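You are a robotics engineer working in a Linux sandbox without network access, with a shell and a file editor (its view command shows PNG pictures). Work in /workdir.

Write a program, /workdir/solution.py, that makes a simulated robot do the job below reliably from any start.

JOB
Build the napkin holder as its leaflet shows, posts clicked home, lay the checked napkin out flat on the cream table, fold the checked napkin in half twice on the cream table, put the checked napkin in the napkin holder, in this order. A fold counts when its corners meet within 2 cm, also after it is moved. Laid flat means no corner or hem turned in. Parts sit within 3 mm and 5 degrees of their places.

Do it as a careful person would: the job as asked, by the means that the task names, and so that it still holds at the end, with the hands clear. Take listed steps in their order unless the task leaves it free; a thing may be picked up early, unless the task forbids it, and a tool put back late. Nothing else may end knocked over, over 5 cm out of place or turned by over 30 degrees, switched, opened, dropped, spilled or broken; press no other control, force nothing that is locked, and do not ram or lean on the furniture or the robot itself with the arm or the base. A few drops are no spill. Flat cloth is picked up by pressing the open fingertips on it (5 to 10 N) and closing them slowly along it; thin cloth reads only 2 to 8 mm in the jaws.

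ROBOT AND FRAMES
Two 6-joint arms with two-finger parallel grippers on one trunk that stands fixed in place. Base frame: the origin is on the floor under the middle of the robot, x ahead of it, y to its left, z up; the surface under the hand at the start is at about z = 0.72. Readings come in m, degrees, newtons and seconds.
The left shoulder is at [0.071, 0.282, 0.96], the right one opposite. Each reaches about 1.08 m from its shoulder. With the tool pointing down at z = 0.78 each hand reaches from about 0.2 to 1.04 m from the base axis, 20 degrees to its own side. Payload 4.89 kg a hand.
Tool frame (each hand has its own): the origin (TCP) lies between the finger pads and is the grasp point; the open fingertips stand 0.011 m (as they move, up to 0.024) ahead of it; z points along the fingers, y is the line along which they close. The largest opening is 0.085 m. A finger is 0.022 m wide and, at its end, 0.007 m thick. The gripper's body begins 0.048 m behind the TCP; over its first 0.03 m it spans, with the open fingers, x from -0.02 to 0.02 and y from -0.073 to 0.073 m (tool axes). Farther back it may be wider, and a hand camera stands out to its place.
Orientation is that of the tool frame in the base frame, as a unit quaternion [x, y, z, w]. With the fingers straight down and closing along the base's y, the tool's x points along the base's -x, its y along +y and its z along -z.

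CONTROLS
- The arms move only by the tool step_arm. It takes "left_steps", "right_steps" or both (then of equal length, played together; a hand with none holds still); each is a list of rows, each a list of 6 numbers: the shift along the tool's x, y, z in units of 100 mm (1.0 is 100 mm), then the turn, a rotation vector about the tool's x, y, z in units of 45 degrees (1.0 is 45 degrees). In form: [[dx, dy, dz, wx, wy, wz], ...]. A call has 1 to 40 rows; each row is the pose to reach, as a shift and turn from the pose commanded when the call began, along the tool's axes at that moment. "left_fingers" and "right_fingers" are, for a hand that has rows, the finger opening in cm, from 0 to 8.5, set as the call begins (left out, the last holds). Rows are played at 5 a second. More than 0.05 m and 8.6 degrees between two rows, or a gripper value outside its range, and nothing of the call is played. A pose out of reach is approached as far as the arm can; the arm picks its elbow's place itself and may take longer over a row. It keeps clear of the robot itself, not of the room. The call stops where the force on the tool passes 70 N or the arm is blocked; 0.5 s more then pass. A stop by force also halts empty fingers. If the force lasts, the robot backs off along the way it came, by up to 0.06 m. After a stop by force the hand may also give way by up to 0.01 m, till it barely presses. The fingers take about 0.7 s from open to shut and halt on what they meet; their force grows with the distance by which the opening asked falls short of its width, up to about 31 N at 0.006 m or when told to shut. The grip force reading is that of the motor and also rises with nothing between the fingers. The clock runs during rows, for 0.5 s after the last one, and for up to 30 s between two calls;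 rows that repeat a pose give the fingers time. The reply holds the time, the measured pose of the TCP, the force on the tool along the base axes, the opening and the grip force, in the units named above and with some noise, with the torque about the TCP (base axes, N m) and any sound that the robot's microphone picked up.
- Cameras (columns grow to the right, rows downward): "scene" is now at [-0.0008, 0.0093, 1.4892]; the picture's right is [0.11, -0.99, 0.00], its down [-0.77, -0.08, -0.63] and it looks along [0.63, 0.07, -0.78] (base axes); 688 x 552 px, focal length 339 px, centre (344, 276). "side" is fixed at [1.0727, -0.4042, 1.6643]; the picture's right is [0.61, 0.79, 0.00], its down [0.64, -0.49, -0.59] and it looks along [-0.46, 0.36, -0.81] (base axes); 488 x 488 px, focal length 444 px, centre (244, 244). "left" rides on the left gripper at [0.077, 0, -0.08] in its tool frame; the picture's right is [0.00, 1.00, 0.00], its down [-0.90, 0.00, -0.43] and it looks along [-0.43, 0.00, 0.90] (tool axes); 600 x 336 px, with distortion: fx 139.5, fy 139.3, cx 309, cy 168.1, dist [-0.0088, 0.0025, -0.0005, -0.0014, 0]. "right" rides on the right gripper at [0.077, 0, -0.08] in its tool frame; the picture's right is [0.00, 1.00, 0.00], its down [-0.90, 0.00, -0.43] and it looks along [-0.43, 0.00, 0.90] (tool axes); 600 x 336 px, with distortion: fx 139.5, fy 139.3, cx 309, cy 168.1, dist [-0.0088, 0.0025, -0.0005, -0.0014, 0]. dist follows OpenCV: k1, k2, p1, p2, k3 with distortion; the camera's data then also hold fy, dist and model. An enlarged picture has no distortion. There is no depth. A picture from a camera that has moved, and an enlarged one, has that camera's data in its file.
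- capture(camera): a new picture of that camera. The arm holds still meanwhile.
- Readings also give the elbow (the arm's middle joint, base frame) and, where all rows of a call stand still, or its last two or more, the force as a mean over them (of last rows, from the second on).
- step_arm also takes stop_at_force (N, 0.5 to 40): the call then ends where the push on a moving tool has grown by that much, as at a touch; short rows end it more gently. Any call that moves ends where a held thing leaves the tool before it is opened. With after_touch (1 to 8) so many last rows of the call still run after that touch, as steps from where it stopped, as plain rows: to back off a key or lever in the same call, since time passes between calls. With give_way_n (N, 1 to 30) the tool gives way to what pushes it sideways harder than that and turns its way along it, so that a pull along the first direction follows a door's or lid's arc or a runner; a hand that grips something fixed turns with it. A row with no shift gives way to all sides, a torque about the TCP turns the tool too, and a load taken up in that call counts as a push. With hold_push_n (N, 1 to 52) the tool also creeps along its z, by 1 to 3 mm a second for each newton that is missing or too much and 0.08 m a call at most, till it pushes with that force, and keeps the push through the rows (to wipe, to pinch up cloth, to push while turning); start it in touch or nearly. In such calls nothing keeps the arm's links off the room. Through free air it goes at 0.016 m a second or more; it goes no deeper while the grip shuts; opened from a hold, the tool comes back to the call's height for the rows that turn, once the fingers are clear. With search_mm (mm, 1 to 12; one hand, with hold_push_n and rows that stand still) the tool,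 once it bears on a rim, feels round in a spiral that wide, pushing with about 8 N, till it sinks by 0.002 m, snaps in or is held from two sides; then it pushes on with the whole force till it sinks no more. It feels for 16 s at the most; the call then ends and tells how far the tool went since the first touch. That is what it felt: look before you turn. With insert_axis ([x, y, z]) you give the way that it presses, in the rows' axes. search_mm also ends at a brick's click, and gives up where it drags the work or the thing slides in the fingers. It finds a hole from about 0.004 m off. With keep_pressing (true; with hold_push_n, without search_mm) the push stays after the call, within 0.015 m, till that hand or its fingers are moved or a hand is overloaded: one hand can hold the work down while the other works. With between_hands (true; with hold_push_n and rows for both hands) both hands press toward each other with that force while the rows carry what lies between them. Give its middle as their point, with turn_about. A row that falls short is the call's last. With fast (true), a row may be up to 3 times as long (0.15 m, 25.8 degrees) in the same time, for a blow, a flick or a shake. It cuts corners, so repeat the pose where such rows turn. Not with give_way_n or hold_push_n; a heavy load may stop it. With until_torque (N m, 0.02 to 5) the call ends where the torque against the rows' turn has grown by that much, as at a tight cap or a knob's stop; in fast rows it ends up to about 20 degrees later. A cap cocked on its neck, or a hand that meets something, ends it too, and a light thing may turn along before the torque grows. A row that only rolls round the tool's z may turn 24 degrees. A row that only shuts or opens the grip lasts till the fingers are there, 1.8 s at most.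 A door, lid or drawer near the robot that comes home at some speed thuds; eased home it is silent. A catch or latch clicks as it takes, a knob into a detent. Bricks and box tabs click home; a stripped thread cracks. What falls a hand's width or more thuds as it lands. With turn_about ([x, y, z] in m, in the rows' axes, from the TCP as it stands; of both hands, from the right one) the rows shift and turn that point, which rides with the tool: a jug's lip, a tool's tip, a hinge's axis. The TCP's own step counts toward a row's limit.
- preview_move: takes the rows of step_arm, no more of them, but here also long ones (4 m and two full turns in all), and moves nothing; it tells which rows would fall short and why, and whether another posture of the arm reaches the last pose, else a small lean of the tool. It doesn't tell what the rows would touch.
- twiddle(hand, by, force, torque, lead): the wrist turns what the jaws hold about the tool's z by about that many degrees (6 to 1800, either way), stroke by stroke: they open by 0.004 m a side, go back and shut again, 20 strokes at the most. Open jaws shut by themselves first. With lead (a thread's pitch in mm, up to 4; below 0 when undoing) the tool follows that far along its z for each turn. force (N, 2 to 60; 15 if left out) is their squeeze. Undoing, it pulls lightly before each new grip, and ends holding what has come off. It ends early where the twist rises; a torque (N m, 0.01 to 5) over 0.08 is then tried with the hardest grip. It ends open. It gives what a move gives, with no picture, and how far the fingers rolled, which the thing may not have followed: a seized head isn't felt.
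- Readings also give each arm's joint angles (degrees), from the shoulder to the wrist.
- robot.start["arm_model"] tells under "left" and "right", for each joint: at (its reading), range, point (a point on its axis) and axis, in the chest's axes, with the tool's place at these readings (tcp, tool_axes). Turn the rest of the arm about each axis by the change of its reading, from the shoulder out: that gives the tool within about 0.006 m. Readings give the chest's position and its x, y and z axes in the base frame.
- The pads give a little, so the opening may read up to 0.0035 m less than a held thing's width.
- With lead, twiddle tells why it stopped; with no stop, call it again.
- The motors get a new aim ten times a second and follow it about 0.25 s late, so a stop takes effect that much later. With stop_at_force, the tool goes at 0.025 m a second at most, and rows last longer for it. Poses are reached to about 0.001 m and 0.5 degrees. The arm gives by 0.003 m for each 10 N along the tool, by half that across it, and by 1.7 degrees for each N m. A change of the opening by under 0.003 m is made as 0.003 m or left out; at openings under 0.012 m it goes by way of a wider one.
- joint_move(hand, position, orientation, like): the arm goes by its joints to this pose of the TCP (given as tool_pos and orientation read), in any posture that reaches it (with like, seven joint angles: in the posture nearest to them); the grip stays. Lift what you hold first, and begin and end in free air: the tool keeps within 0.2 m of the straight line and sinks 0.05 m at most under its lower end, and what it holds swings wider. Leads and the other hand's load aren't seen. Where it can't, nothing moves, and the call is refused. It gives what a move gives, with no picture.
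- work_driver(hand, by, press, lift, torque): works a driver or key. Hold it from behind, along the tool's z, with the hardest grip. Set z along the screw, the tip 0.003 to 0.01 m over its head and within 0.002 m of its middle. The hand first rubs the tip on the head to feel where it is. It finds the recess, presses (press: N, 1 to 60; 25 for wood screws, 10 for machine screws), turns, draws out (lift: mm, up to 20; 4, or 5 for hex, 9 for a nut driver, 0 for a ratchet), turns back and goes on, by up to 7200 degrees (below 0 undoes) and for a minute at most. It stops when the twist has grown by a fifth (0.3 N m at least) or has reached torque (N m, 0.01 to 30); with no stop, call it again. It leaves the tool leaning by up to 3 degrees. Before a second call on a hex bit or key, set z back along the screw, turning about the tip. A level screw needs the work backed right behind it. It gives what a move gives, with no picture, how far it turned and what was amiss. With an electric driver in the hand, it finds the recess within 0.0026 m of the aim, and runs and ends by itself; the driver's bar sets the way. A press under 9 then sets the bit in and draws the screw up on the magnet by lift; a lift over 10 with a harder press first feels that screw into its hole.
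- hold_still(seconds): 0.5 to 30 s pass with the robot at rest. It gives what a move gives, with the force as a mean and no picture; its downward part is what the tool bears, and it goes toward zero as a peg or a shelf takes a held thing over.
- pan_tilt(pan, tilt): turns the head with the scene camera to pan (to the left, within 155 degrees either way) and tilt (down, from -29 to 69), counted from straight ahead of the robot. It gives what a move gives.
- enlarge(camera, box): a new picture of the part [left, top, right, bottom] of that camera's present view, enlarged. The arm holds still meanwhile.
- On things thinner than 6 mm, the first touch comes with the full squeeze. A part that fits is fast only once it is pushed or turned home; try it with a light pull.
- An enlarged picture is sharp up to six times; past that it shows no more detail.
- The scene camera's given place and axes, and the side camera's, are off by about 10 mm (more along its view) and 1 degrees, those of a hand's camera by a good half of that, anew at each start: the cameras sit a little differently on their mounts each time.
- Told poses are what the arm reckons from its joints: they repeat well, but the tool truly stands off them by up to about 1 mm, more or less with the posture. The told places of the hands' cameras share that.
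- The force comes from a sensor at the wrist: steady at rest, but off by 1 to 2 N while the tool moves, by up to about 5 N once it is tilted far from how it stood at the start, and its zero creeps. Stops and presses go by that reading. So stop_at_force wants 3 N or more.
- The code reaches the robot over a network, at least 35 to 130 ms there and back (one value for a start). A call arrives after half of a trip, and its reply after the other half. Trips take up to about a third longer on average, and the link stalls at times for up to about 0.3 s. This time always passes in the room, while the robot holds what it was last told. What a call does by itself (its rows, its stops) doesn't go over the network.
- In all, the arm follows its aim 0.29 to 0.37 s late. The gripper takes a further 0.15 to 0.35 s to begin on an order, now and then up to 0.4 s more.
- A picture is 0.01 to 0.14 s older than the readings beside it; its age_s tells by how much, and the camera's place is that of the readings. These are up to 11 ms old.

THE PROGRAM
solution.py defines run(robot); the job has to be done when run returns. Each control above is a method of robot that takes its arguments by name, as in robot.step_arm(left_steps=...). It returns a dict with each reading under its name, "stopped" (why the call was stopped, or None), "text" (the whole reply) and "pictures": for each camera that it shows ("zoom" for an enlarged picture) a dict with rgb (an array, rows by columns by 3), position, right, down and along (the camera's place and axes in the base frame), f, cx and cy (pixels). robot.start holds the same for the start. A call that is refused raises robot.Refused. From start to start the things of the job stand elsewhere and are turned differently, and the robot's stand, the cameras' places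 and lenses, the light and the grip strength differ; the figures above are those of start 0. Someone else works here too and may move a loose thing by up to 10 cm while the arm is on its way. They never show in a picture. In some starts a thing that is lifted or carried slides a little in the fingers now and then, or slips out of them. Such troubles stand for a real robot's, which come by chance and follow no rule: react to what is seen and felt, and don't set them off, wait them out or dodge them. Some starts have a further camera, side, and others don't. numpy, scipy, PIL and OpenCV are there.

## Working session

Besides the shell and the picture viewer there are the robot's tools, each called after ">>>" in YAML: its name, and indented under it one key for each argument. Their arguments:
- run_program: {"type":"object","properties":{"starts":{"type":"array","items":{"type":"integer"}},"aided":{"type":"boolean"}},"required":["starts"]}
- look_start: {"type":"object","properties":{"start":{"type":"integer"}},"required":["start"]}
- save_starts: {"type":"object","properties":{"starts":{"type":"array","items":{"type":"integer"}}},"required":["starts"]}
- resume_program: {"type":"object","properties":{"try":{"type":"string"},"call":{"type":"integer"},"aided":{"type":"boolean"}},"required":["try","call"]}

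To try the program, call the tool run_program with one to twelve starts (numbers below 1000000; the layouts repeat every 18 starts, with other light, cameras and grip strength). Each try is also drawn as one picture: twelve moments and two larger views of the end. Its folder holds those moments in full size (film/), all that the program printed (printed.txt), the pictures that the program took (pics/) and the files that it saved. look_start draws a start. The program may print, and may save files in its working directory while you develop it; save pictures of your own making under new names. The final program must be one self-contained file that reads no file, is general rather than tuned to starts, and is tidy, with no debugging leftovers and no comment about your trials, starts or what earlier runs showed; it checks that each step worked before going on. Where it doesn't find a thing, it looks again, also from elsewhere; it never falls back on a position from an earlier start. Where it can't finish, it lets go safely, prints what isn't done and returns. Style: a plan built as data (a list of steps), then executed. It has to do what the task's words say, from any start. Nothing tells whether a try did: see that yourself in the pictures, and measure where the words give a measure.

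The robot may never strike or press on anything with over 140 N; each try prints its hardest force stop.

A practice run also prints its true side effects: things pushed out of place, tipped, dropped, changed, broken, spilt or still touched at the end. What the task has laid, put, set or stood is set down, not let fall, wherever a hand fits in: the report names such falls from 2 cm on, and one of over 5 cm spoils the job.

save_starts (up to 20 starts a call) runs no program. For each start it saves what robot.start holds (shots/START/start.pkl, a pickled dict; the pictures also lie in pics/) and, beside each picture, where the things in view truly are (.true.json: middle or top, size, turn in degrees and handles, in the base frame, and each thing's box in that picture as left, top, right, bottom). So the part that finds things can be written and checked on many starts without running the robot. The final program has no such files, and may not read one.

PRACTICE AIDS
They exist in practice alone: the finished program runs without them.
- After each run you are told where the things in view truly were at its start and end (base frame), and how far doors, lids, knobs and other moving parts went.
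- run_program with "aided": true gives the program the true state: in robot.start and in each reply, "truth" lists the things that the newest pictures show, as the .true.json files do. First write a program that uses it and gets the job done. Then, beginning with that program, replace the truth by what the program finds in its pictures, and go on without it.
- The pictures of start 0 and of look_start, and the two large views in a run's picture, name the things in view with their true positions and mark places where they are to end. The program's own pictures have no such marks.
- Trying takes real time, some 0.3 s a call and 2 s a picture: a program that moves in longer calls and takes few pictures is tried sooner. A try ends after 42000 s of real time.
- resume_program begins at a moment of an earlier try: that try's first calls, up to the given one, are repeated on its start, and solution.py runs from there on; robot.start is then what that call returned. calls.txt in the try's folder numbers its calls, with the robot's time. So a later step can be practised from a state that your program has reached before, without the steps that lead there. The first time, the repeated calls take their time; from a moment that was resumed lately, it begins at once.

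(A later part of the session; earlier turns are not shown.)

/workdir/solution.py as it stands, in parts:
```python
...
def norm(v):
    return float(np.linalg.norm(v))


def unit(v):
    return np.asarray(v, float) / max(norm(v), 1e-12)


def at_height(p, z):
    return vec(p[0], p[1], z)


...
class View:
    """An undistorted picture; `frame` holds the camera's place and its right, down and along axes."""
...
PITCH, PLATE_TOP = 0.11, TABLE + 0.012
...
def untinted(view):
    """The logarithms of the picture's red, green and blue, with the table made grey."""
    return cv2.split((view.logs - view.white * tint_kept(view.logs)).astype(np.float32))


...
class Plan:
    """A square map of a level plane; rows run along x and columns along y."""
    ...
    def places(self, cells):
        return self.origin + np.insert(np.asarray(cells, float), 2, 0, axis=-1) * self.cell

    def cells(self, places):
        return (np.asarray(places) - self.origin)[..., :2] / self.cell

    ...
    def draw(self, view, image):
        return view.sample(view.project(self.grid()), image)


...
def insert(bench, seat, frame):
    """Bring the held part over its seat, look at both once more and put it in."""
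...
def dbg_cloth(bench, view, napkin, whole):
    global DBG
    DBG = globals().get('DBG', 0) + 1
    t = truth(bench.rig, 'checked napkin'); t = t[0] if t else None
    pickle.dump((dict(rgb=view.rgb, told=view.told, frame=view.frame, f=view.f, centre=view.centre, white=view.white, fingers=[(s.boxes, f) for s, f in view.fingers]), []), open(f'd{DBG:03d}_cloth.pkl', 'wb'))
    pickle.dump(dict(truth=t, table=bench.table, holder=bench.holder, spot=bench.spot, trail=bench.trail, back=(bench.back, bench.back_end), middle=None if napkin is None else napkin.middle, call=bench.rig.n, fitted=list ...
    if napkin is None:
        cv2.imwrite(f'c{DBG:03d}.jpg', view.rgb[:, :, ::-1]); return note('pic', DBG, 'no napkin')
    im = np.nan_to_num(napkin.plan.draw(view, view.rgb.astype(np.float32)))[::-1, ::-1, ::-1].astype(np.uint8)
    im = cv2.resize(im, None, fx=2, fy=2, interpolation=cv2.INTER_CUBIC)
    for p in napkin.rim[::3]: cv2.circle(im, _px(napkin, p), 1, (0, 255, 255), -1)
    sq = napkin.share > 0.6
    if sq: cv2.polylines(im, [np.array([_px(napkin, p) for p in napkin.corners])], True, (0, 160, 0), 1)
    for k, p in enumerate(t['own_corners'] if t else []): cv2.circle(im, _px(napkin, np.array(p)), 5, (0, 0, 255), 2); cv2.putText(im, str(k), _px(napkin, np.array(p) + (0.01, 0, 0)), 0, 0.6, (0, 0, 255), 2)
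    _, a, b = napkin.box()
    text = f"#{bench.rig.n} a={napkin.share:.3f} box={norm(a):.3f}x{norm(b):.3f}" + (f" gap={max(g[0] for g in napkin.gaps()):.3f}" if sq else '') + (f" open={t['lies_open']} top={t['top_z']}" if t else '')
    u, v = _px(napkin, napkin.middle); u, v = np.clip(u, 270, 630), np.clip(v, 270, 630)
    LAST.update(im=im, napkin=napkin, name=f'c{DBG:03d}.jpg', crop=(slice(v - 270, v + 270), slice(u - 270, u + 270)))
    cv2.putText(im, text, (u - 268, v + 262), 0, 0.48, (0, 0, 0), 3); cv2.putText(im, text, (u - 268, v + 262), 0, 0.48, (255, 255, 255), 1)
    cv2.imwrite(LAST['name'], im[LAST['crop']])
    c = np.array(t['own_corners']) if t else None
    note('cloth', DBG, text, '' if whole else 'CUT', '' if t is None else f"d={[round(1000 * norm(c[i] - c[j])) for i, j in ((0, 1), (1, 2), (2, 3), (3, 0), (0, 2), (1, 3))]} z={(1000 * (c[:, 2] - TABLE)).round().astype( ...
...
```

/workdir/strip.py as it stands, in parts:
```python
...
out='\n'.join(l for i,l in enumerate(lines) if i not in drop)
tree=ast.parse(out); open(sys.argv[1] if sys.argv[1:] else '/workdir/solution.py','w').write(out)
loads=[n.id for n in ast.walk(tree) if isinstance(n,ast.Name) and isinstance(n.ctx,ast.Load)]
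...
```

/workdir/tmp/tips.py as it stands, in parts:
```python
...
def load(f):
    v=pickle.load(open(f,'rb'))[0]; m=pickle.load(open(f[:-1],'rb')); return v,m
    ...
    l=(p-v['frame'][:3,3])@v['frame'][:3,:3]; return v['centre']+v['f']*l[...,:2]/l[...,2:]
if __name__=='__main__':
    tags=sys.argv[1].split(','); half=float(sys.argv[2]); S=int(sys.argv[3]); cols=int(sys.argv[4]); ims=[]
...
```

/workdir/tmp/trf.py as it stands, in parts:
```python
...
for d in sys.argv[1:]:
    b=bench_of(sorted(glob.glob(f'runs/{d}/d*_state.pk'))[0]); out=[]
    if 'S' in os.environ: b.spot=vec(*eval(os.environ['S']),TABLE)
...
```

View /workdir/tmp/k0.png

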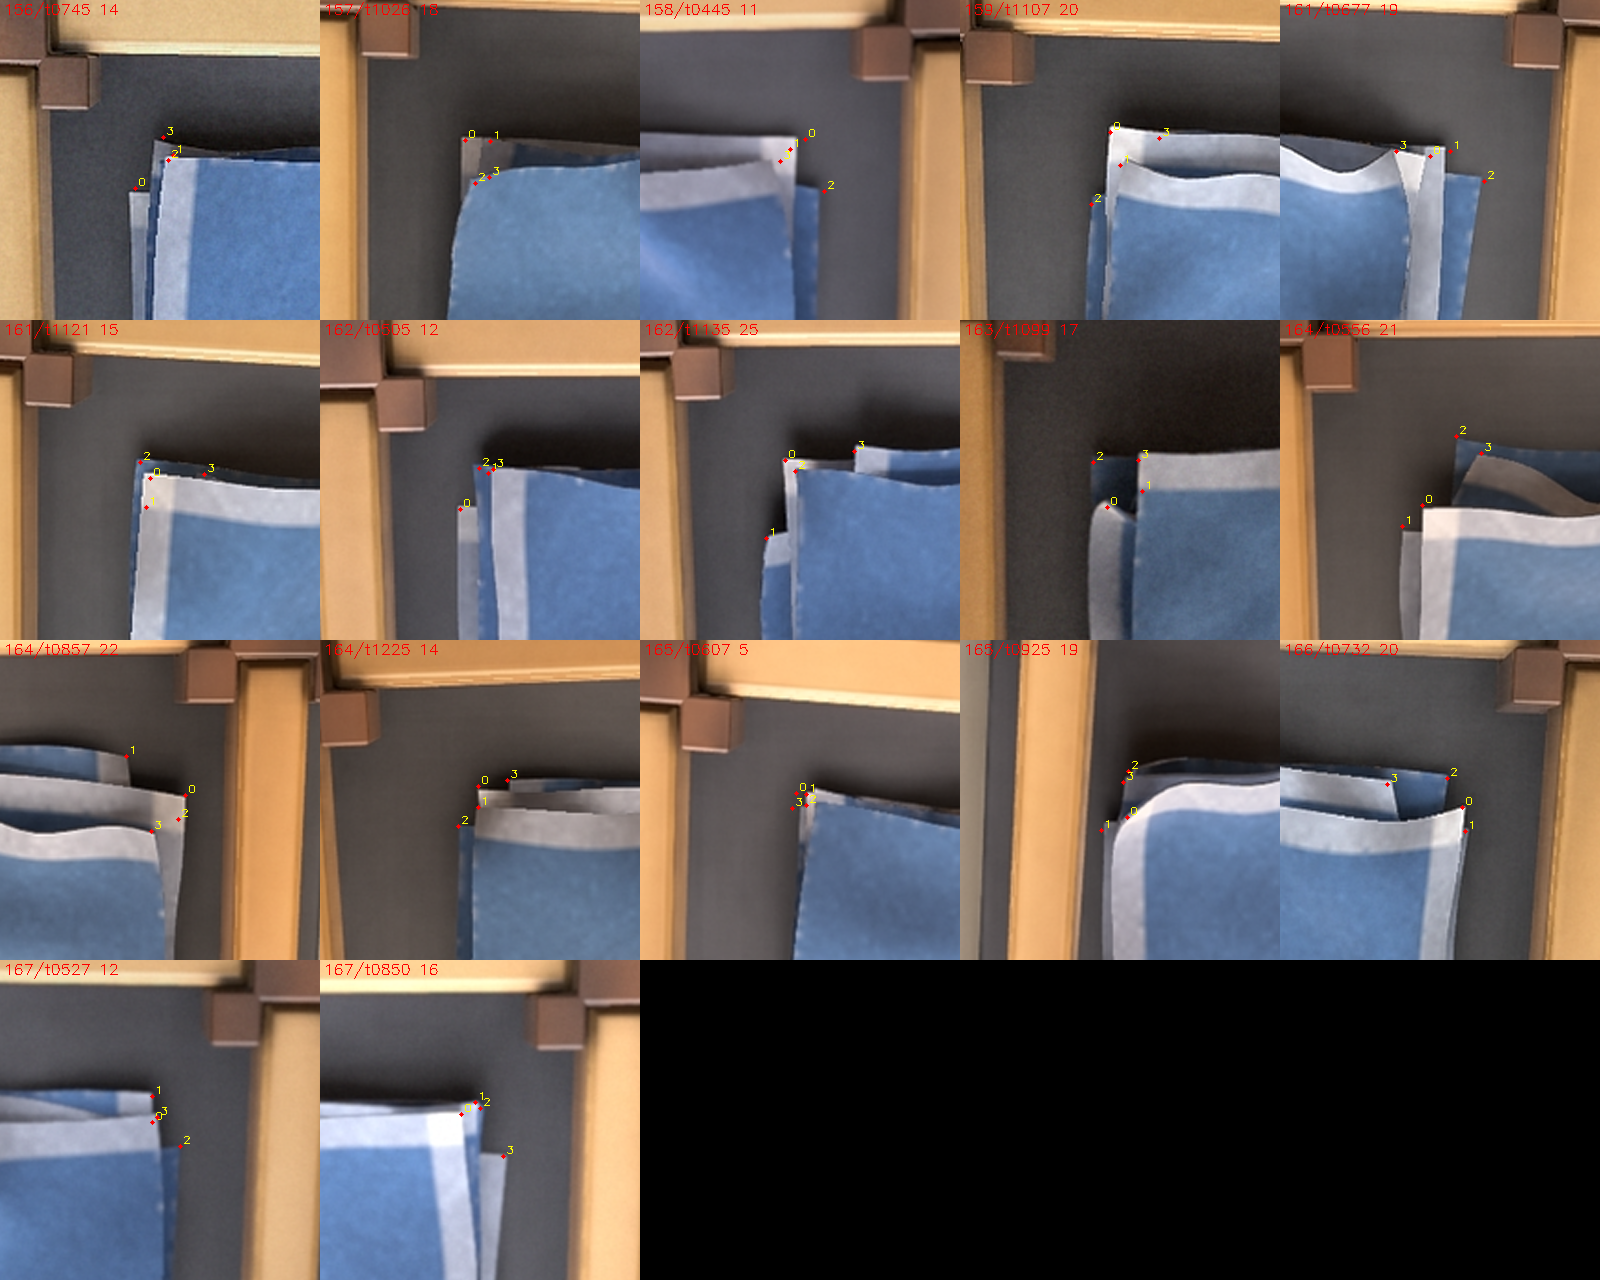

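View /workdir/tmp/k1.png

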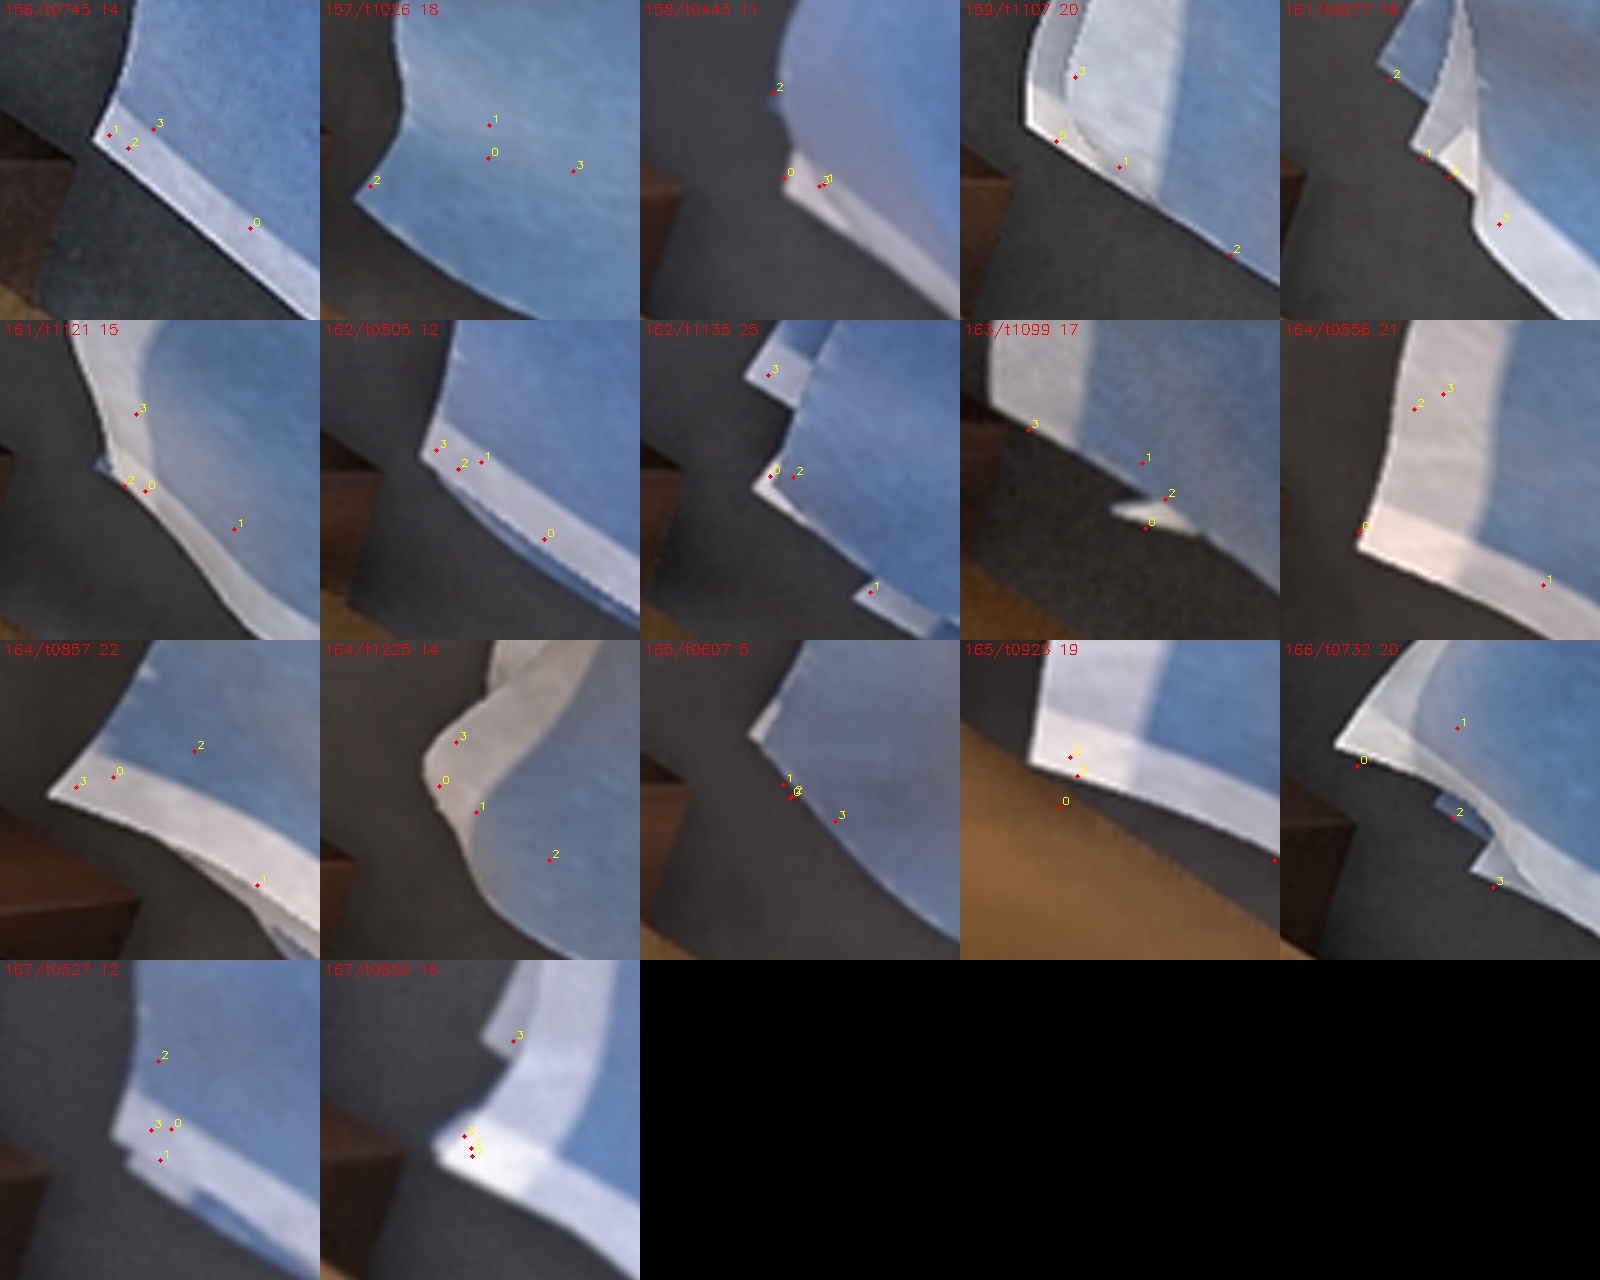

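```bash
cd /workdir; cat src/eye.py src/outline.py
```

```text
# ---------------------------------------------------------------- pictures

class View:
    """An undistorted picture; `frame` holds the camera's place and its right, down and along axes."""

    def __init__(self, picture, trim=np.eye(4), white=None):
        self.rgb, self.white = picture["rgb"], white
        self.told = camera_frame(picture)
        self.frame = self.told @ trim
        self.f, self.centre = picture["f"], vec(picture["cx"], picture["cy"]) - 0.5
        self.logs = np.log(cv2.GaussianBlur(self.rgb.astype(np.float32), (0, 0), 0.7) + 12)
        self.fingers = []

    @property
    def place(self):
        return self.frame[:3, 3]

    def project(self, points):
        local = (np.asarray(points) - self.place) @ self.frame[:3, :3]
        return self.centre + self.f * local[..., :2] / np.maximum(local[..., 2:], 1e-4)

    def scale(self, points):
        """Pixels to the metre at these points."""
        return self.f / np.maximum((points - self.place) @ self.frame[:3, 2], 0.02)

    def sample(self, pixels, image=None):
        """Colours at the pixels; NaN outside the picture."""
        image = self.rgb.astype(np.float32) if image is None else image
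        grid = pixels.astype(np.float32).reshape(len(pixels), -1, 2)
        colours = cv2.remap(image, grid, None, cv2.INTER_LINEAR, borderValue=(np.nan,) * 3)
        return colours.reshape(pixels.shape[:-1] + image.shape[2:])


def camera_frame(picture):
    axes = np.column_stack([picture["right"], picture["down"], picture["along"]])
    return pose(picture["position"], Rotation.from_matrix(axes).as_matrix())


class Eye:
    """The camera on one hand; `trim` corrects its told place and `white` is the table's tint in it."""

    def __init__(self, rig, hand):
        self.rig, self.hand = rig, hand
        self.lens = View(rig.robot.start["pictures"][hand])
        self.mount = np.linalg.inv(rig.tool(hand)) @ self.lens.told
        self.trim, self.white = np.eye(4), None

    def look(self, points=None):
        """An enlarged picture that takes in the points as far as it can, or else the whole view."""
        tool, size = self.rig.tool(self.hand), vec(*self.lens.rgb.shape[1::-1])
        low, high = vec(0, 0), size
        if points is not None:
            self.lens.frame = tool @ self.mount @ self.trim
            pixels = self.lens.project(points).clip(0, size)
            low, high = pixels.min(0), pixels.max(0)
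        half = np.maximum((high - low) / 2, 24)
        middle = ((low + high) / 2).clip(half, size - half)
        box = np.r_[np.floor(middle - half), np.ceil(middle + half)].astype(int).tolist()
        picture = self.rig.call("enlarge", camera=self.hand, box=box)["pictures"]["zoom"]
        # The camera's place is reckoned from the tool's reading, so that the two can't disagree.
        place = self.rig.place(self.hand) + camera_frame(picture)[:3, :3] @ self.mount[:3, :3].T @ self.mount[:3, 3]
        view = View({**picture, "position": place}, self.trim, self.white)
        view.fingers = [(fingers_shape(round(self.rig.opening(self.hand), 3)), tool)]
        if self.white is None:
            view.white = self.white = table_white(view)
        return view

    def aim(self, target, distance, axes, slope=0.2):
        """The tool pose with these axes whose camera sees the target, at that slope towards the fingers."""
        return pose(target - axes @ (unit((-slope, 0, 1)) * distance + self.mount[:3, 3]), axes)


# ---------------------------------------------------------------- the napkin's outline

SIDE, CHECK, BLUR = 0.331, 0.083, 0.0035
Tip = collections.namedtuple("Tip", "place out angle")


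class Outline:
    """The napkin as it lies, seen from above: `mask` and `shade` are maps on the plan."""

    def __init__(self, plan, mask, shade):
        contours, _ = cv2.findContours(mask.astype(np.uint8), cv2.RETR_EXTERNAL, cv2.CHAIN_APPROX_NONE)
        rim = ndimage.gaussian_filter1d(plan.places(max(contours, key=len)[:, 0, ::-1]), 1.0, axis=0, mode="wrap")
        along = np.cumsum(np.linalg.norm(rim - np.roll(rim, 1, 0), axis=1))
        self.rim = np.column_stack([np.interp(np.arange(along[0], along[-1], 0.002), along, v) for v in rim.T])
        self.plan, self.mask, self.shade = plan, mask, shade
        self.stripes = mask & (cv2.morphologyEx(shade, cv2.MORPH_TOPHAT, np.ones((7, 7))) > 0.25)
        self.middle = plan.places(np.argwhere(mask).mean(0))
        self.share = mask.sum() * plan.cell ** 2 / SIDE ** 2
        self.depths = (ndimage.distance_transform_edt(mask) - ndimage.distance_transform_edt(~mask)) * plan.cell

    def depth(self, points):
        """How far the points lie inside the outline."""
        return ndimage.map_coordinates(self.depths, self.plan.cells(np.atleast_2d(points)).T, order=1, mode="nearest")

    def edge(self, point, way):
        """Where the cloth ends on the way from the point."""
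        ray = point + np.outer(np.arange(0, SIDE, 0.001), unit(way))
        return ray[np.argmax(self.depth(ray) < 0)] - unit(way) * BLUR

    def paleness(self, way):
        """How much paler than the cloth behind it the hem on that side is."""
        across = np.cross(UP, way)
        hem = np.array([self.edge(self.middle + across * np.ptp(self.rim @ across) * k, way) for k in np.linspace(-0.4, 0.4, 25)])
        outer, inner = (ndimage.map_coordinates(self.shade, self.plan.cells(hem - way * depth).T, order=1) for depth in (0.003, 0.02))
        return np.median(outer) - np.median(inner)

    def tip(self, way):
        """The outline's farthest point that way, the way in which it points and its angle."""
        place, cloth = self.rim[np.argmax(self.rim @ way)], self.plan.places(np.argwhere(self.mask))
        near = cloth[np.linalg.norm(cloth - place, axis=1) < 0.06]
        out = unit(place - near.mean(0))
        return Tip(place - out * BLUR, out, len(near) * self.plan.cell ** 2 / (np.pi * 0.06 ** 2) * 360)

    def top_corner(self, tip):
        """The top layer's corner: that tip, unless two stripes that cross one check from it show it to lie farther in."""
        places = Plan(tip.place, 0.07, 0.002, tip.place[2]).grid().reshape(-1, 3)
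        places = places[(np.linalg.norm(places - tip.place, axis=1) < 0.07) & (self.depth(places) > -0.018)]
        stripes, run, fits = ndimage.gaussian_filter(self.stripes.astype(float), 1.5), np.arange(0.012, 0.145, 0.004), []
        for angle, skew in itertools.product(range(-27, 28, 3), (-4, -2, 0, 2, 4)):
            a, b = (direction(heading(-tip.out) + angle + side * (45 + skew)) for side in (1, -1))
            lines = places[:, None, None] + np.array([CHECK * a + np.outer(run, b), CHECK * b + np.outer(run, a)])
            found = ndimage.map_coordinates(stripes, np.moveaxis(self.plan.cells(lines), -1, 0), order=1).mean(2)
            scores = np.sqrt(found.prod(1)) - 2.5 * np.linalg.norm(places - tip.place, axis=1)
            fits.append((scores.max(), Tip(places[scores.argmax()] + unit(a + b) * BLUR, -unit(a + b), 90 + 2 * skew)))
        score, corner = max(fits, key=lambda fit: fit[0])
        return corner if score > 0.3 and norm(corner.place - tip.place) > 0.02 and self.depth(corner.place)[0] > 0.01 else tip

    def band(self, angle):
        """The middle of the napkin along that heading if its hems ran across it, and how well the stripes agree."""
        normal = direction(angle)
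        rim = (self.rim - self.middle) @ normal
        stripes = (self.plan.places(np.argwhere(self.stripes)) - self.middle) @ normal
        spare = (SIDE - np.ptp(rim)) / 2
        middles = (rim.max() + rim.min()) / 2 + np.linspace(-1, 1, 41) * max(spare, 0)

        def near(values, line):
            return np.exp(-((values - middles[:, None] - line) / 0.005) ** 2).sum(1)

        scores = sum(near(stripes, k * CHECK) for k in (-1, 0, 1)) + sum(near(rim, k * SIDE / 2) for k in (-1, 1))
        return scores.max() * ramp(spare, -0.02, -0.003), angle, middles[scores.argmax()]

    def corners(self):
        """Where the four corners would be, in turn, if nothing were turned in."""
        first = max(self.band(angle) for angle in np.arange(0, 180, 1.5))
        first = max(self.band(first[1] + angle) for angle in np.arange(-1, 1.1, 0.5))
        second = max(self.band(first[1] + 90 + angle) for angle in np.arange(-8, 8.1, 0.5))
        normals = np.array([direction(first[1]), direction(second[1]), UP])
        return np.array([self.middle + np.linalg.solve(normals, (first[2] + a * SIDE / 2, second[2] + b * SIDE / 2, 0))
                         for a, b in ((1, 1), (-1, 1), (-1, -1), (1, -1))])

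    def gaps(self):
        """Points along the hems' proper places, corners first, as (distance from the cloth, point, way out)."""
        centre, found = self.corners.mean(0), []
        for share, (corner, following) in itertools.product(np.arange(8) / 8, zip(self.corners, np.roll(self.corners, -1, 0))):
            point = corner + share * (following - corner)
            out = unit((corner + following) / 2 - centre) if share else unit(corner - centre)
            nearest = self.rim[np.linalg.norm(self.rim - point, axis=1).argmin()]
            found.append((-self.depth(point)[0], point, unit(out * 0.008 + point - nearest)))
        return found

    def bluntness(self):
        """How far each corner falls short of the place where the two hems beside it would meet."""
        steps, meetings = np.arange(0.055, 0.16, 0.01), []
        for k, corner in enumerate(self.corners):
            lines = [(UP, 0)]
            for along in (unit(self.corners[k - 1] - corner), unit(self.corners[k - 3] - corner)):
                out = np.cross(UP, along) * np.sign(np.cross(UP, along) @ (corner - self.middle))
                slope, offset = np.polyfit(steps, [(self.edge(corner + along * step - out * 0.06, out) - corner) @ out for step in steps], 1)
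                lines.append((out - along * slope, offset))
            meetings.append(corner + np.linalg.solve(*zip(*lines)))
        return -self.depth(meetings)

    def tips(self):
        return [self.tip(unit(corner - self.corners.mean(0))) for corner in self.corners]

    def flat(self):
        """Does the whole square show, with no corner or hem turned in?"""
        if self.share < 0.945 or max(gap for gap, _, _ in self.gaps()) > 0.02:
            return False
        tips = [tip.place for tip in self.tips()]
        return self.bluntness().max() < 0.007 and min(norm(tips[k] - tips[k - 1]) for k in range(4)) > SIDE - 0.025

    def box(self):
        """The middle of the smallest rectangle around the outline and its two sides as vectors, the longer first."""
        corners = self.plan.places(cv2.boxPoints(cv2.minAreaRect(self.plan.cells(self.rim).astype(np.float32))))
        return corners.mean(0), *sorted((corners[1] - corners[0], corners[2] - corners[1]), key=norm, reverse=True)

    def measures(self, length, width):
        """Is it a rectangle of that size?"""
        _, long, short = self.box()
        return (all(-0.02 < excess < 0.016 for excess in (norm(long) - length, norm(short) - width))
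                and self.share * SIDE ** 2 > 0.85 * norm(long) * norm(short))


def blueness(view, points):
    """How much bluer than the table the points look; NaN where they are out of the picture or behind the fingers."""
    red, _, blue = untinted(view)
    rays = (points - view.place) @ view.fingers[0][1][:3, :3]
    return np.where(-rays[..., 0] < 0.65 * rays[..., 2], view.sample(view.project(points), blue - red), np.nan)


def trace(view, middle, allowed):
    """The outline of the napkin about the middle and at its height, or None, and whether all of it shows. `allowed` tells
    at which points it may lie."""
    plan = Plan(middle, 0.45, 0.002, middle[2] + 0.003)
    places = plan.grid()
    blue, red = blueness(view, places), np.nan_to_num(plan.draw(view, view.logs[..., 0]))
    shown, pale = np.isfinite(blue), red > np.percentile(view.logs[..., 0], 90) - 0.65
    # The stripes are hardly bluer than the plate, but far paler.
    blue = np.where(shown & allowed(places) & (pale | (blue > 0.42)), blue, 0)
    core = ndimage.binary_opening(blue > 0.42, iterations=2)
    labels, count = ndimage.label(ndimage.binary_dilation(core, iterations=5))
    if not count:
        return None, False
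    near = labels == 1 + ndimage.sum(core, labels, range(1, count + 1)).argmax()
    mask = ndimage.binary_fill_holes(ndimage.binary_closing(near & (blue > 0.15), iterations=2))
    mask = ndimage.binary_opening(mask)
    if mask.sum() * plan.cell ** 2 < 0.004:
        return None, False
    return Outline(plan, mask, red), bool(ndimage.binary_erosion(shown, iterations=3)[mask].all())
```

```bash
cd /workdir; python3 tmp/lay.py 091 v | grep -E "^091|loose0|end0" | head -60; python3 tmp/tips.py loose0 0.035 320 5; ls runs/077*/d*_corner.pkl | wc -l; grep RESULT runs/077*/log.txt; grep -n "class Plan" -A32 src/*.py | head -60; grep -n "def untinted" -A12 src/*.py
```

```text
091_start156 719 order [0, 3, 2, 1] pinches 1
   loose0  ( 140   18  -12) ( 154   12  -12) ( 152   13   -7) ( 153   14   -6) 15
   end0    (  78   87    1) (  89   81    3) (  85   80    9) (  86   79   10) 14
091_start156 1301 order [3, 2, 1, 0] pinches 5
   loose0  ( 140    8  -12) ( 162    0  -12) ( 138   28  -10) ( 135   38  -12) 47
091_start157 1000 order [3, 0, 1, 2] pinches 1
   loose0  ( 139    7  -11) ( 151   20  -12) ( 152   21  -11) ( 148   19    1) 19
   end0    (  75   78    1) (  82   83    2) (  82   78    3) (  75   81   19) 18
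091_start158 419 order [2, 1, 0, 3] pinches 3
   loose0  ( 145   19  -11) ( 152   12  -12) ( 157   15  -10) ( 149   16   -9) 13
   end0    (  74   91    2) (  82   84    1) (  84   87    2) (  80   82    4) 11
091_start159 1081 order [2, 3, 0, 1] pinches 2
   loose0  ( 140   17  -11) ( 152    7   -6) ( 151   22  -10) ( 149   17   -8) 16
   end0    (  73   83    3) (  86   69    9) (  87   79    8) (  81   77    8) 20
091_start160 551 order [3, 0, 1, 2] pinches 6
   loose0  ( 146   24  -12) ( 152   21   -7) ( 154   14   -8) ( 138   28   -6) 21
091_start161 651 order [2, 1, 0, 3] pinches 2
   loose0  ( 145   19  -12) ( 152   13   -9) ( 151   10   -9) ( 151    6   -7) 15
   end0    (  74   93    1) (  80   86    3) (  79   82    4) (  79   75    5) 19
091_start161 1096 order [1, 2, 3, 0] pinches 3
   loose0  ( 139   19  -12) ( 150   18  -10) ( 152    7   -8) ( 151   17  -10) 18
   end0    (  74   83    1) (  83   85    4) (  82   72    7) (  80   83    5) 15
091_start162 479 order [0, 1, 2, 3] pinches 2
   loose0  ( 146   20  -12) ( 154   14  -11) ( 154   19  -10) ( 152   15   -8) 10
   end0    (  79   92    1) (  86   87    3) (  87   89    4) (  87   86    7) 12
091_start162 1110 order [1, 0, 3, 2] pinches 6
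   loose0  ( 120   10   -9) ( 150   20  -11) ( 154    4   -8) ( 152   13   -9) 34
   end0    (  69   89    9) (  84   85    7) (  85   71    9) (  82   83    7) 25
091_start163 1073 order [2, 1, 0, 3] pinches 8
   loose0  ( 141   23   -8) ( 146   11   -2) ( 145   19   -1) ( 145   16    0) 14
   end0    (  77   87    5) (  72   77   14) (  69   84   15) (  78   78   19) 17
091_start164 530 order [1, 2, 3, 0] pinches 5
   loose0  ( 126   29  -13) ( 151   11  -13) ( 153   15  -13) ( 151   21   -6) 31
   end0    (  71   88    1) (  87   78    1) (  84   73    2) (  76   85   15) 21
091_start164 832 order [2, 1, 0, 3] pinches 2
   loose0  ( 137   28  -12) ( 152   16  -12) ( 152   24   -5) ( 148   19    7) 24
   end0    (  73   94    1) (  85   83    1) (  78   95    7) (  72   88   18) 22
091_start164 1200 order [2, 3, 0, 1] pinches 2
   loose0  ( 145   16  -12) ( 154    5  -10) ( 153   15   -9) ( 152   16   -9) 14
   end0    (  79   80    1) (  87   70    5) (  87   76    6) (  83   76    6) 14
091_start165 581 order [3, 0, 1, 2] pinches 1
   loose0  ( 146   19  -12) ( 150   18  -11) ( 152   18  -11) ( 151   16  -10) 6
   end0    (  83   85    1) (  86   85    3) (  86   83    4) (  84   82    5) 5
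091_start165 900 order [1, 2, 3, 0] pinches 2
   loose0  ( 129   30   -9) ( 145   24   -2) ( 145   24    3) ( 147   17    6) 27
   end0    (  57  103    4) (  69   98   14) (  67   99   15) (  61   97   22) 19
091_start166 706 order [1, 2, 3, 0] pinches 3
   loose0  ( 141   24  -13) ( 155   16  -12) ( 151   12   -4) ( 150   22   -2) 18
   end0    (  73   92    1) (  83   87    3) (  82   75   10) (  78   91   10) 20
091_start166 1306 order [3, 0, 1, 2] pinches 1
   loose0  ( 146   13   -8) ( 169    3   -6) ( 151   14   -7) ( 137   36  -12) 46
091_start167 501 order [2, 1, 0, 3] pinches 2
   loose0  ( 141   19  -13) ( 148   17  -11) ( 149   13  -10) ( 148   19  -10) 10
   end0    (  73   91    1) (  83   85    4) (  78   85    4) (  79   86    5) 12
091_start167 825 order [3, 2, 1, 0] pinches 2
   loose0  ( 143   19  -12) ( 154   14   -7) ( 154   14   -6) ( 152   12   -4) 14
   end0    (  73   91    1) (  83   86    8) (  84   85    8) (  82   82   11) 16
loose0 20 median ( 141   19  -12) ( 152   14  -11) ( 152   15   -9) ( 149   17   -7)
end0 17 median (  74   89    1) (  83   85    3) (  84   82    7) (  80   82    8)
30
runs/077_start144/log.txt:   >> RESULT 106 across 6 rise 7 true 12 xy 12 z [1, 2, 5, 0]
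runs/077_start144/log.txt:   >> RESULT 108 across 8 rise 7 true 13 xy 13 z [2, 2, 5, 0]
runs/077_start146/log.txt:   >> RESULT 120 across 1 rise 10 true 15 xy 15 z [9, 9, 0, 0]
runs/077_start146/log.txt:   >> RESULT 122 across 7 rise 9 true 16 xy 15 z [8, 8, 0, 0]
runs/077_start148/log.txt:   >> RESULT 102 across 4 rise 15 true 27 xy 25 z [0, 0, 13, 2]
runs/077_start148/log.txt:   >> RESULT 104 across 2 rise 12 true 25 xy 24 z [0, 0, 10, 2]
runs/077_start149/log.txt:   >> RESULT 93 across 16 rise 2 true 21 xy 21 z [0, 2, 3, 0]
runs/077_start149/log.txt:   >> RESULT 114 across 18 rise 10 true 22 xy 21 z [8, 0, 2, 0]
runs/077_start150/log.txt:   >> RESULT 87 across 47 rise 9 true 46 xy 46 z [10, 0, 7, 1]
runs/077_start151/log.txt:   >> RESULT 99 across 1 rise 5 true 9 xy 9 z [1, 1, 4, 0]
runs/077_start152/log.txt:   >> RESULT 81 across 18 rise 4 true 19 xy 19 z [0, 0, 1, 3]
runs/077_start153/log.txt:   >> RESULT 87 across 12 rise 5 true 12 xy 11 z [5, 5, 0, 1]
runs/077_start153/log.txt:   >> RESULT 106 across 10 rise 10 true 17 xy 16 z [7, 8, 0, 2]
runs/077_start153/log.txt:   >> RESULT 108 across 9 rise 8 true 19 xy 18 z [4, 6, 0, 1]
runs/077_start155/log.txt:   >> RESULT 90 across 2 rise 6 true 11 xy 9 z [0, 2, 3, 5]
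src/find.py:38:class Plan:
src/find.py-39-    """A square map of a level plane; rows run along x and columns along y."""
src/find.py-40-
src/find.py-41-    def __init__(self, middle, half, cell, z=TABLE):
src/find.py-42-        self.cell, self.count = cell, int(2 * half / cell)
src/find.py-43-        self.origin = vec(middle[0] - half, middle[1] - half, z)
src/find.py-44-
src/find.py-45-    def places(self, cells):
src/find.py-46-        return self.origin + np.insert(np.asarray(cells, float), 2, 0, axis=-1) * self.cell
src/find.py-47-
src/find.py-48-    def cells(self, places):
src/find.py-49-        return (np.asarray(places) - self.origin)[..., :2] / self.cell
src/find.py-50-
src/find.py-51-    def grid(self):
src/find.py-52-        return self.places(np.indices((self.count,) * 2).transpose(1, 2, 0))
src/find.py-53-
src/find.py-54-    def draw(self, view, image):
src/find.py-55-        return view.sample(view.project(self.grid()), image)
src/find.py-56-
src/find.py-57-
src/find.py-58-def lookup(view, mask, points, unseen):
src/find.py-59-    pixels = np.rint(view.project(points)).astype(int)
src/find.py-60-    shown = ((pixels >= 0) & (pixels < mask.shape[::-1])).all(-1)
src/find.py-61-    return np.where(shown, mask[pixels[..., 1] * shown, pixels[..., 0] * shown], unseen)
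src/find.py-62-
src/find.py-63-
src/find.py-64-def resting(shape, axes, place):
src/find.py-65-    """The frame of the shape with these axes as it rests on the given point."""
src/find.py-66-    return pose(place - UP * (shape.corners @ axes.T)[:, 2].min(), axes)
src/find.py-67-
src/find.py-68-
src/find.py-69-def match_outline(view, mask, shape, axes, places, yaws, backdrop=None):
src/find.py-70-    """The resting frame, over the places and yaws, whose outline best fits the mask, and its score."""
src/find.py:21:def untinted(view):
src/find.py-22-    """The logarithms of the picture's red, green and blue, with the table made grey."""
src/find.py-23-    return cv2.split((view.logs - view.white * tint_kept(view.logs)).astype(np.float32))
src/find.py-24-
src/find.py-25-
src/find.py-26-def colour_maps(view):
src/find.py-27-    """How much each pixel looks like the table, the plate, a post, a slat or the napkin."""
src/find.py-28-    red, green, blue = (cv2.GaussianBlur(colour, (0, 0), 0.8) for colour in untinted(view))
src/find.py-29-    warm, pink = red - blue, red + blue - 2 * green
src/find.py-30-    light = green - np.percentile(green, 90)
src/find.py-31-    return {"table": ramp(abs(warm), 0.11, 0.06) * ramp(abs(pink), 0.08, 0.04) * ramp(light, -0.9, -0.6),
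src/find.py-32-            PLATE: ramp(warm, -0.07, -0.13) * ramp(warm, -0.4, -0.3) * ramp(pink, -0.04, 0),
src/find.py-33-            POST: ramp(pink, 0.02, 0.07) * ramp(pink, 0.42, 0.32) * ramp(warm, -0.13, -0.03),
```

View /workdir/tmp/k.png

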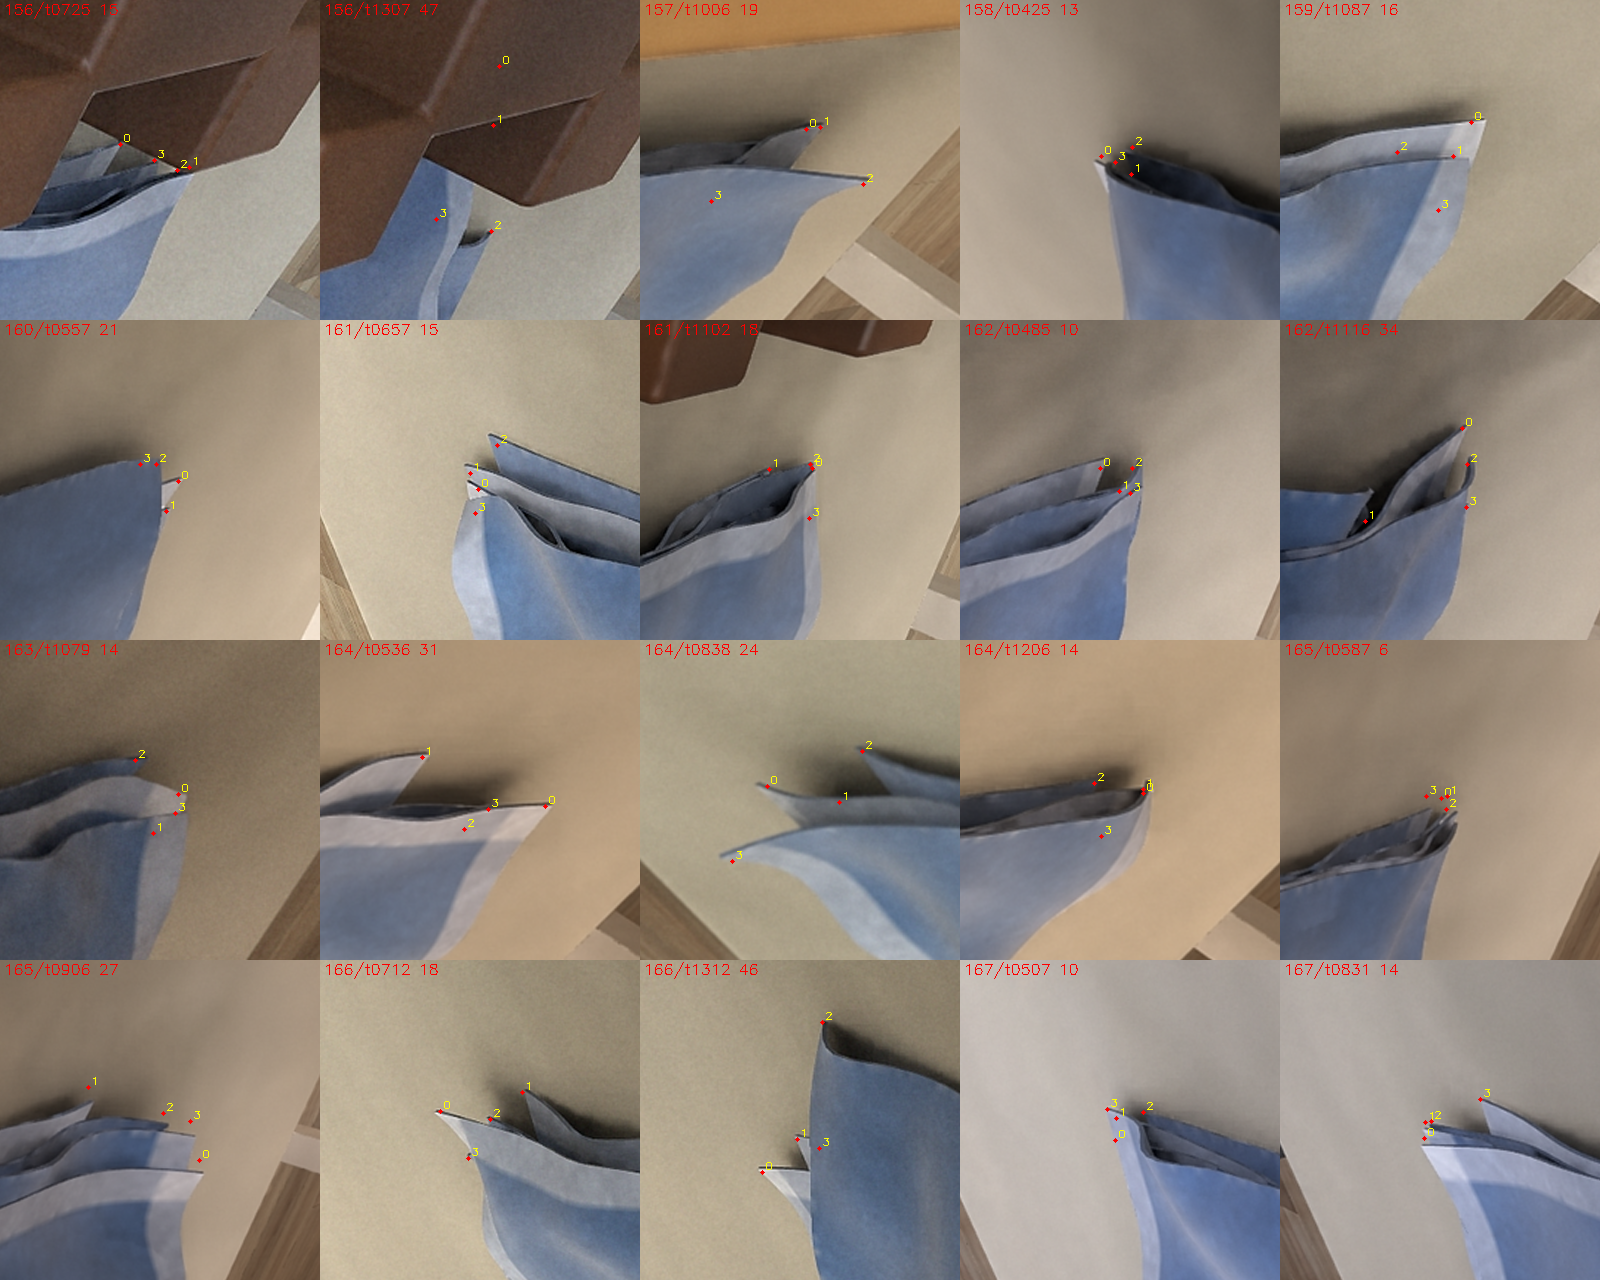

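```bash
cd /workdir; cat > tmp/sc.py <<'EOF'
import sys,glob,pickle,re,cv2,numpy as np
sys.path.insert(0,'/workdir')
import importlib.util
sp=importlib.util.spec_from_file_location('S','/workdir/solution.py'); S=importlib.util.module_from_spec(sp); sp.loader.exec_module(S)
from scipy import ndimage
globals().update({k:v for k,v in vars(S).items() if not k.startswith('__')})
def mk(f):
    d=pickle.load(open(f,'rb'))[0]; v=View.__new__(View); vars(v).update(d); v.logs=np.log(cv2.GaussianBlur(v.rgb.astype(np.float32),(0,0),.7)+12); return v
def cases():
    for f in sorted(glob.glob('runs/091*/t*_end0.pkl')):
        m=pickle.load(open(f[:-1],'rb')); c=m['corners']
        yield f[14:23],mk(f),mk(f.replace('end0','end1')),m['tip'],unit(sum(m['hems'])),1000*max(norm(a-b) for a in c for b in c),1000*max(norm((a-b)[:2]) for a in c for b in c)
    for d in sorted(glob.glob('runs/077_start*')):
        for l in open(d+'/log.txt'):
            if 'RESULT' in l:
                w=l.split(); n=int(w[2]); st=pickle.load(open(max(f for f in glob.glob(d+'/d*_state.pk') if int(f[-12:-9])<n),'rb'))
                c=np.array(st['truth']['own_corners']); H=st['holder']; o=np.sign((c.mean(0)-st['middle'])@H[:3,:2]); out=unit(H[:3,:2]@o)
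                yield d[-3:]+f'/{n}',mk(f'{d}/d{n-1:03d}_corner.pkl'),mk(f'{d}/d{n:03d}_corner.pkl'),at_height(c[(c@out).argmax()],.735),out,float(w[8]),float(w[10])
def corner_rim(view, tip):
    plan = Plan(tip, 0.05, 0.0003, PLATE_TOP + 0.002)
    red, _, blue = (ndimage.gaussian_filter(np.nan_to_num(plan.draw(view, colour)), 1) for colour in untinted(view))
    tint = blue - red
    dyed = ndimage.binary_opening(tint > 0.5, iterations=3)
    plate = (abs(ndimage.distance_transform_edt(~dyed) * plan.cell - 0.02) < 0.012) & (tint > 0) & (blue < np.median(blue[dyed]) - 0.5)
    cloth = (tint > np.median(tint[plate]) + 0.13) | (tint > 0.05) & (blue > np.percentile(blue[plate], 80) + 0.15)
    labels, _ = ndimage.label(ndimage.binary_opening(ndimage.binary_closing(cloth, iterations=3), iterations=3))
    cloth = labels == np.bincount(labels[dyed]).argmax()
    rim = plan.places(max(cv2.findContours(cloth.astype(np.uint8), cv2.RETR_EXTERNAL, cv2.CHAIN_APPROX_NONE)[0], key=len)[:, 0, ::-1])
    return plan, ndimage.gaussian_filter1d(rim, 1.5, axis=0, mode='wrap')
def jutting(rim, tip, out):
    before, after = rim - np.roll(rim, 7, 0), np.roll(rim, -7, 0) - rim
    bend = np.degrees(np.arctan2(np.cross(before, after)[:, 2], (before * after).sum(1)))
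    return rim[(bend > 30) & (bend == ndimage.maximum_filter1d(bend, 11)) & (np.linalg.norm(rim - tip, axis=1) < 0.035)]
if __name__=='__main__':
    ims=[]
    for name,top,slant,tip,out,true,xy in cases():
        view=slant if 's' in sys.argv else top
        plan,rim=corner_rim(view,tip); c=jutting(rim,tip,out); s=max((norm(a-b) for a in c for b in c),default=0)
        im=np.ascontiguousarray((255*(np.nan_to_num(plan.draw(view,view.rgb.astype(np.float32)))/255)**.7).astype(np.uint8)[...,::-1])
        for p in plan.cells(rim)[::3]: im[int(p[0]),int(p[1])]=(0,255,0)
        for p in plan.cells(c): cv2.circle(im,(int(p[1]),int(p[0])),4,(0,0,255),1)
        im=np.ascontiguousarray(im[55:-55,55:-55])
        r=((corner_rim(slant,tip)[1]@out).max()-(corner_rim(top,tip)[1]@out).max())*(slant.place-tip)[2]/((tip-slant.place)@out)
        cv2.putText(im,f'{name} {true:.0f}/{xy:.0f} e{1000*s:.0f} r{1000*r:.0f}',(2,12),0,.42,(0,255,255),1); ims.append(im)
        print(name,f'true {true:.0f} xy {xy:.0f} est {1000*s:.0f} rise {1000*r:.0f}')
    ims+=[ims[0]*0]*(-len(ims)%7); cv2.imwrite('tmp/k.png',np.vstack([np.hstack(ims[i:i+7]) for i in range(0,len(ims),7)]))
EOF
time python3 tmp/sc.py
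```

```text
156/t0745 true 14 xy 12 est 11 rise 8
157/t1026 true 18 xy 9 est 11 rise 16
158/t0445 true 11 xy 11 est 10 rise 2
159/t1107 true 20 xy 19 est 15 rise 8
161/t0677 true 19 xy 19 est 17 rise 1
161/t1121 true 15 xy 14 est 1 rise 3
162/t0505 true 12 xy 11 est 10 rise 5
162/t1135 true 25 xy 25 est 26 rise 8
163/t1099 true 17 xy 11 est 0 rise 16
164/t0556 true 21 xy 21 est 26 rise 13
164/t0857 true 22 xy 16 est 15 rise 14
164/t1225 true 14 xy 13 est 18 rise 8
165/t0607 true 5 xy 4 est 1 rise 3
165/t0925 true 19 xy 13 est 17 rise 19
166/t0732 true 20 xy 18 est 7 rise 8
167/t0527 true 12 xy 12 est 12 rise 6
167/t0850 true 16 xy 13 est 18 rise 11
144/106 true 12 xy 12 est 4 rise 6
144/108 true 13 xy 13 est 4 rise 6
146/120 true 15 xy 15 est 0 rise 10
146/122 true 16 xy 15 est 6 rise 9
148/102 true 27 xy 25 est 11 rise 15
148/104 true 25 xy 24 est 0 rise 12
149/93 true 21 xy 21 est 16 rise 2
149/114 true 22 xy 21 est 15 rise 9
150/87 true 46 xy 46 est 14 rise 9
151/99 true 9 xy 9 est 15 rise 5
152/81 true 19 xy 19 est 16 rise 3
153/87 true 12 xy 11 est 11 rise 5
153/106 true 17 xy 16 est 9 rise 10
153/108 true 19 xy 18 est 37 rise 8
155/90 true 11 xy 9 est 8 rise 5
real	0m4.106s
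user	0m3.537s
sys	0m0.548s
```

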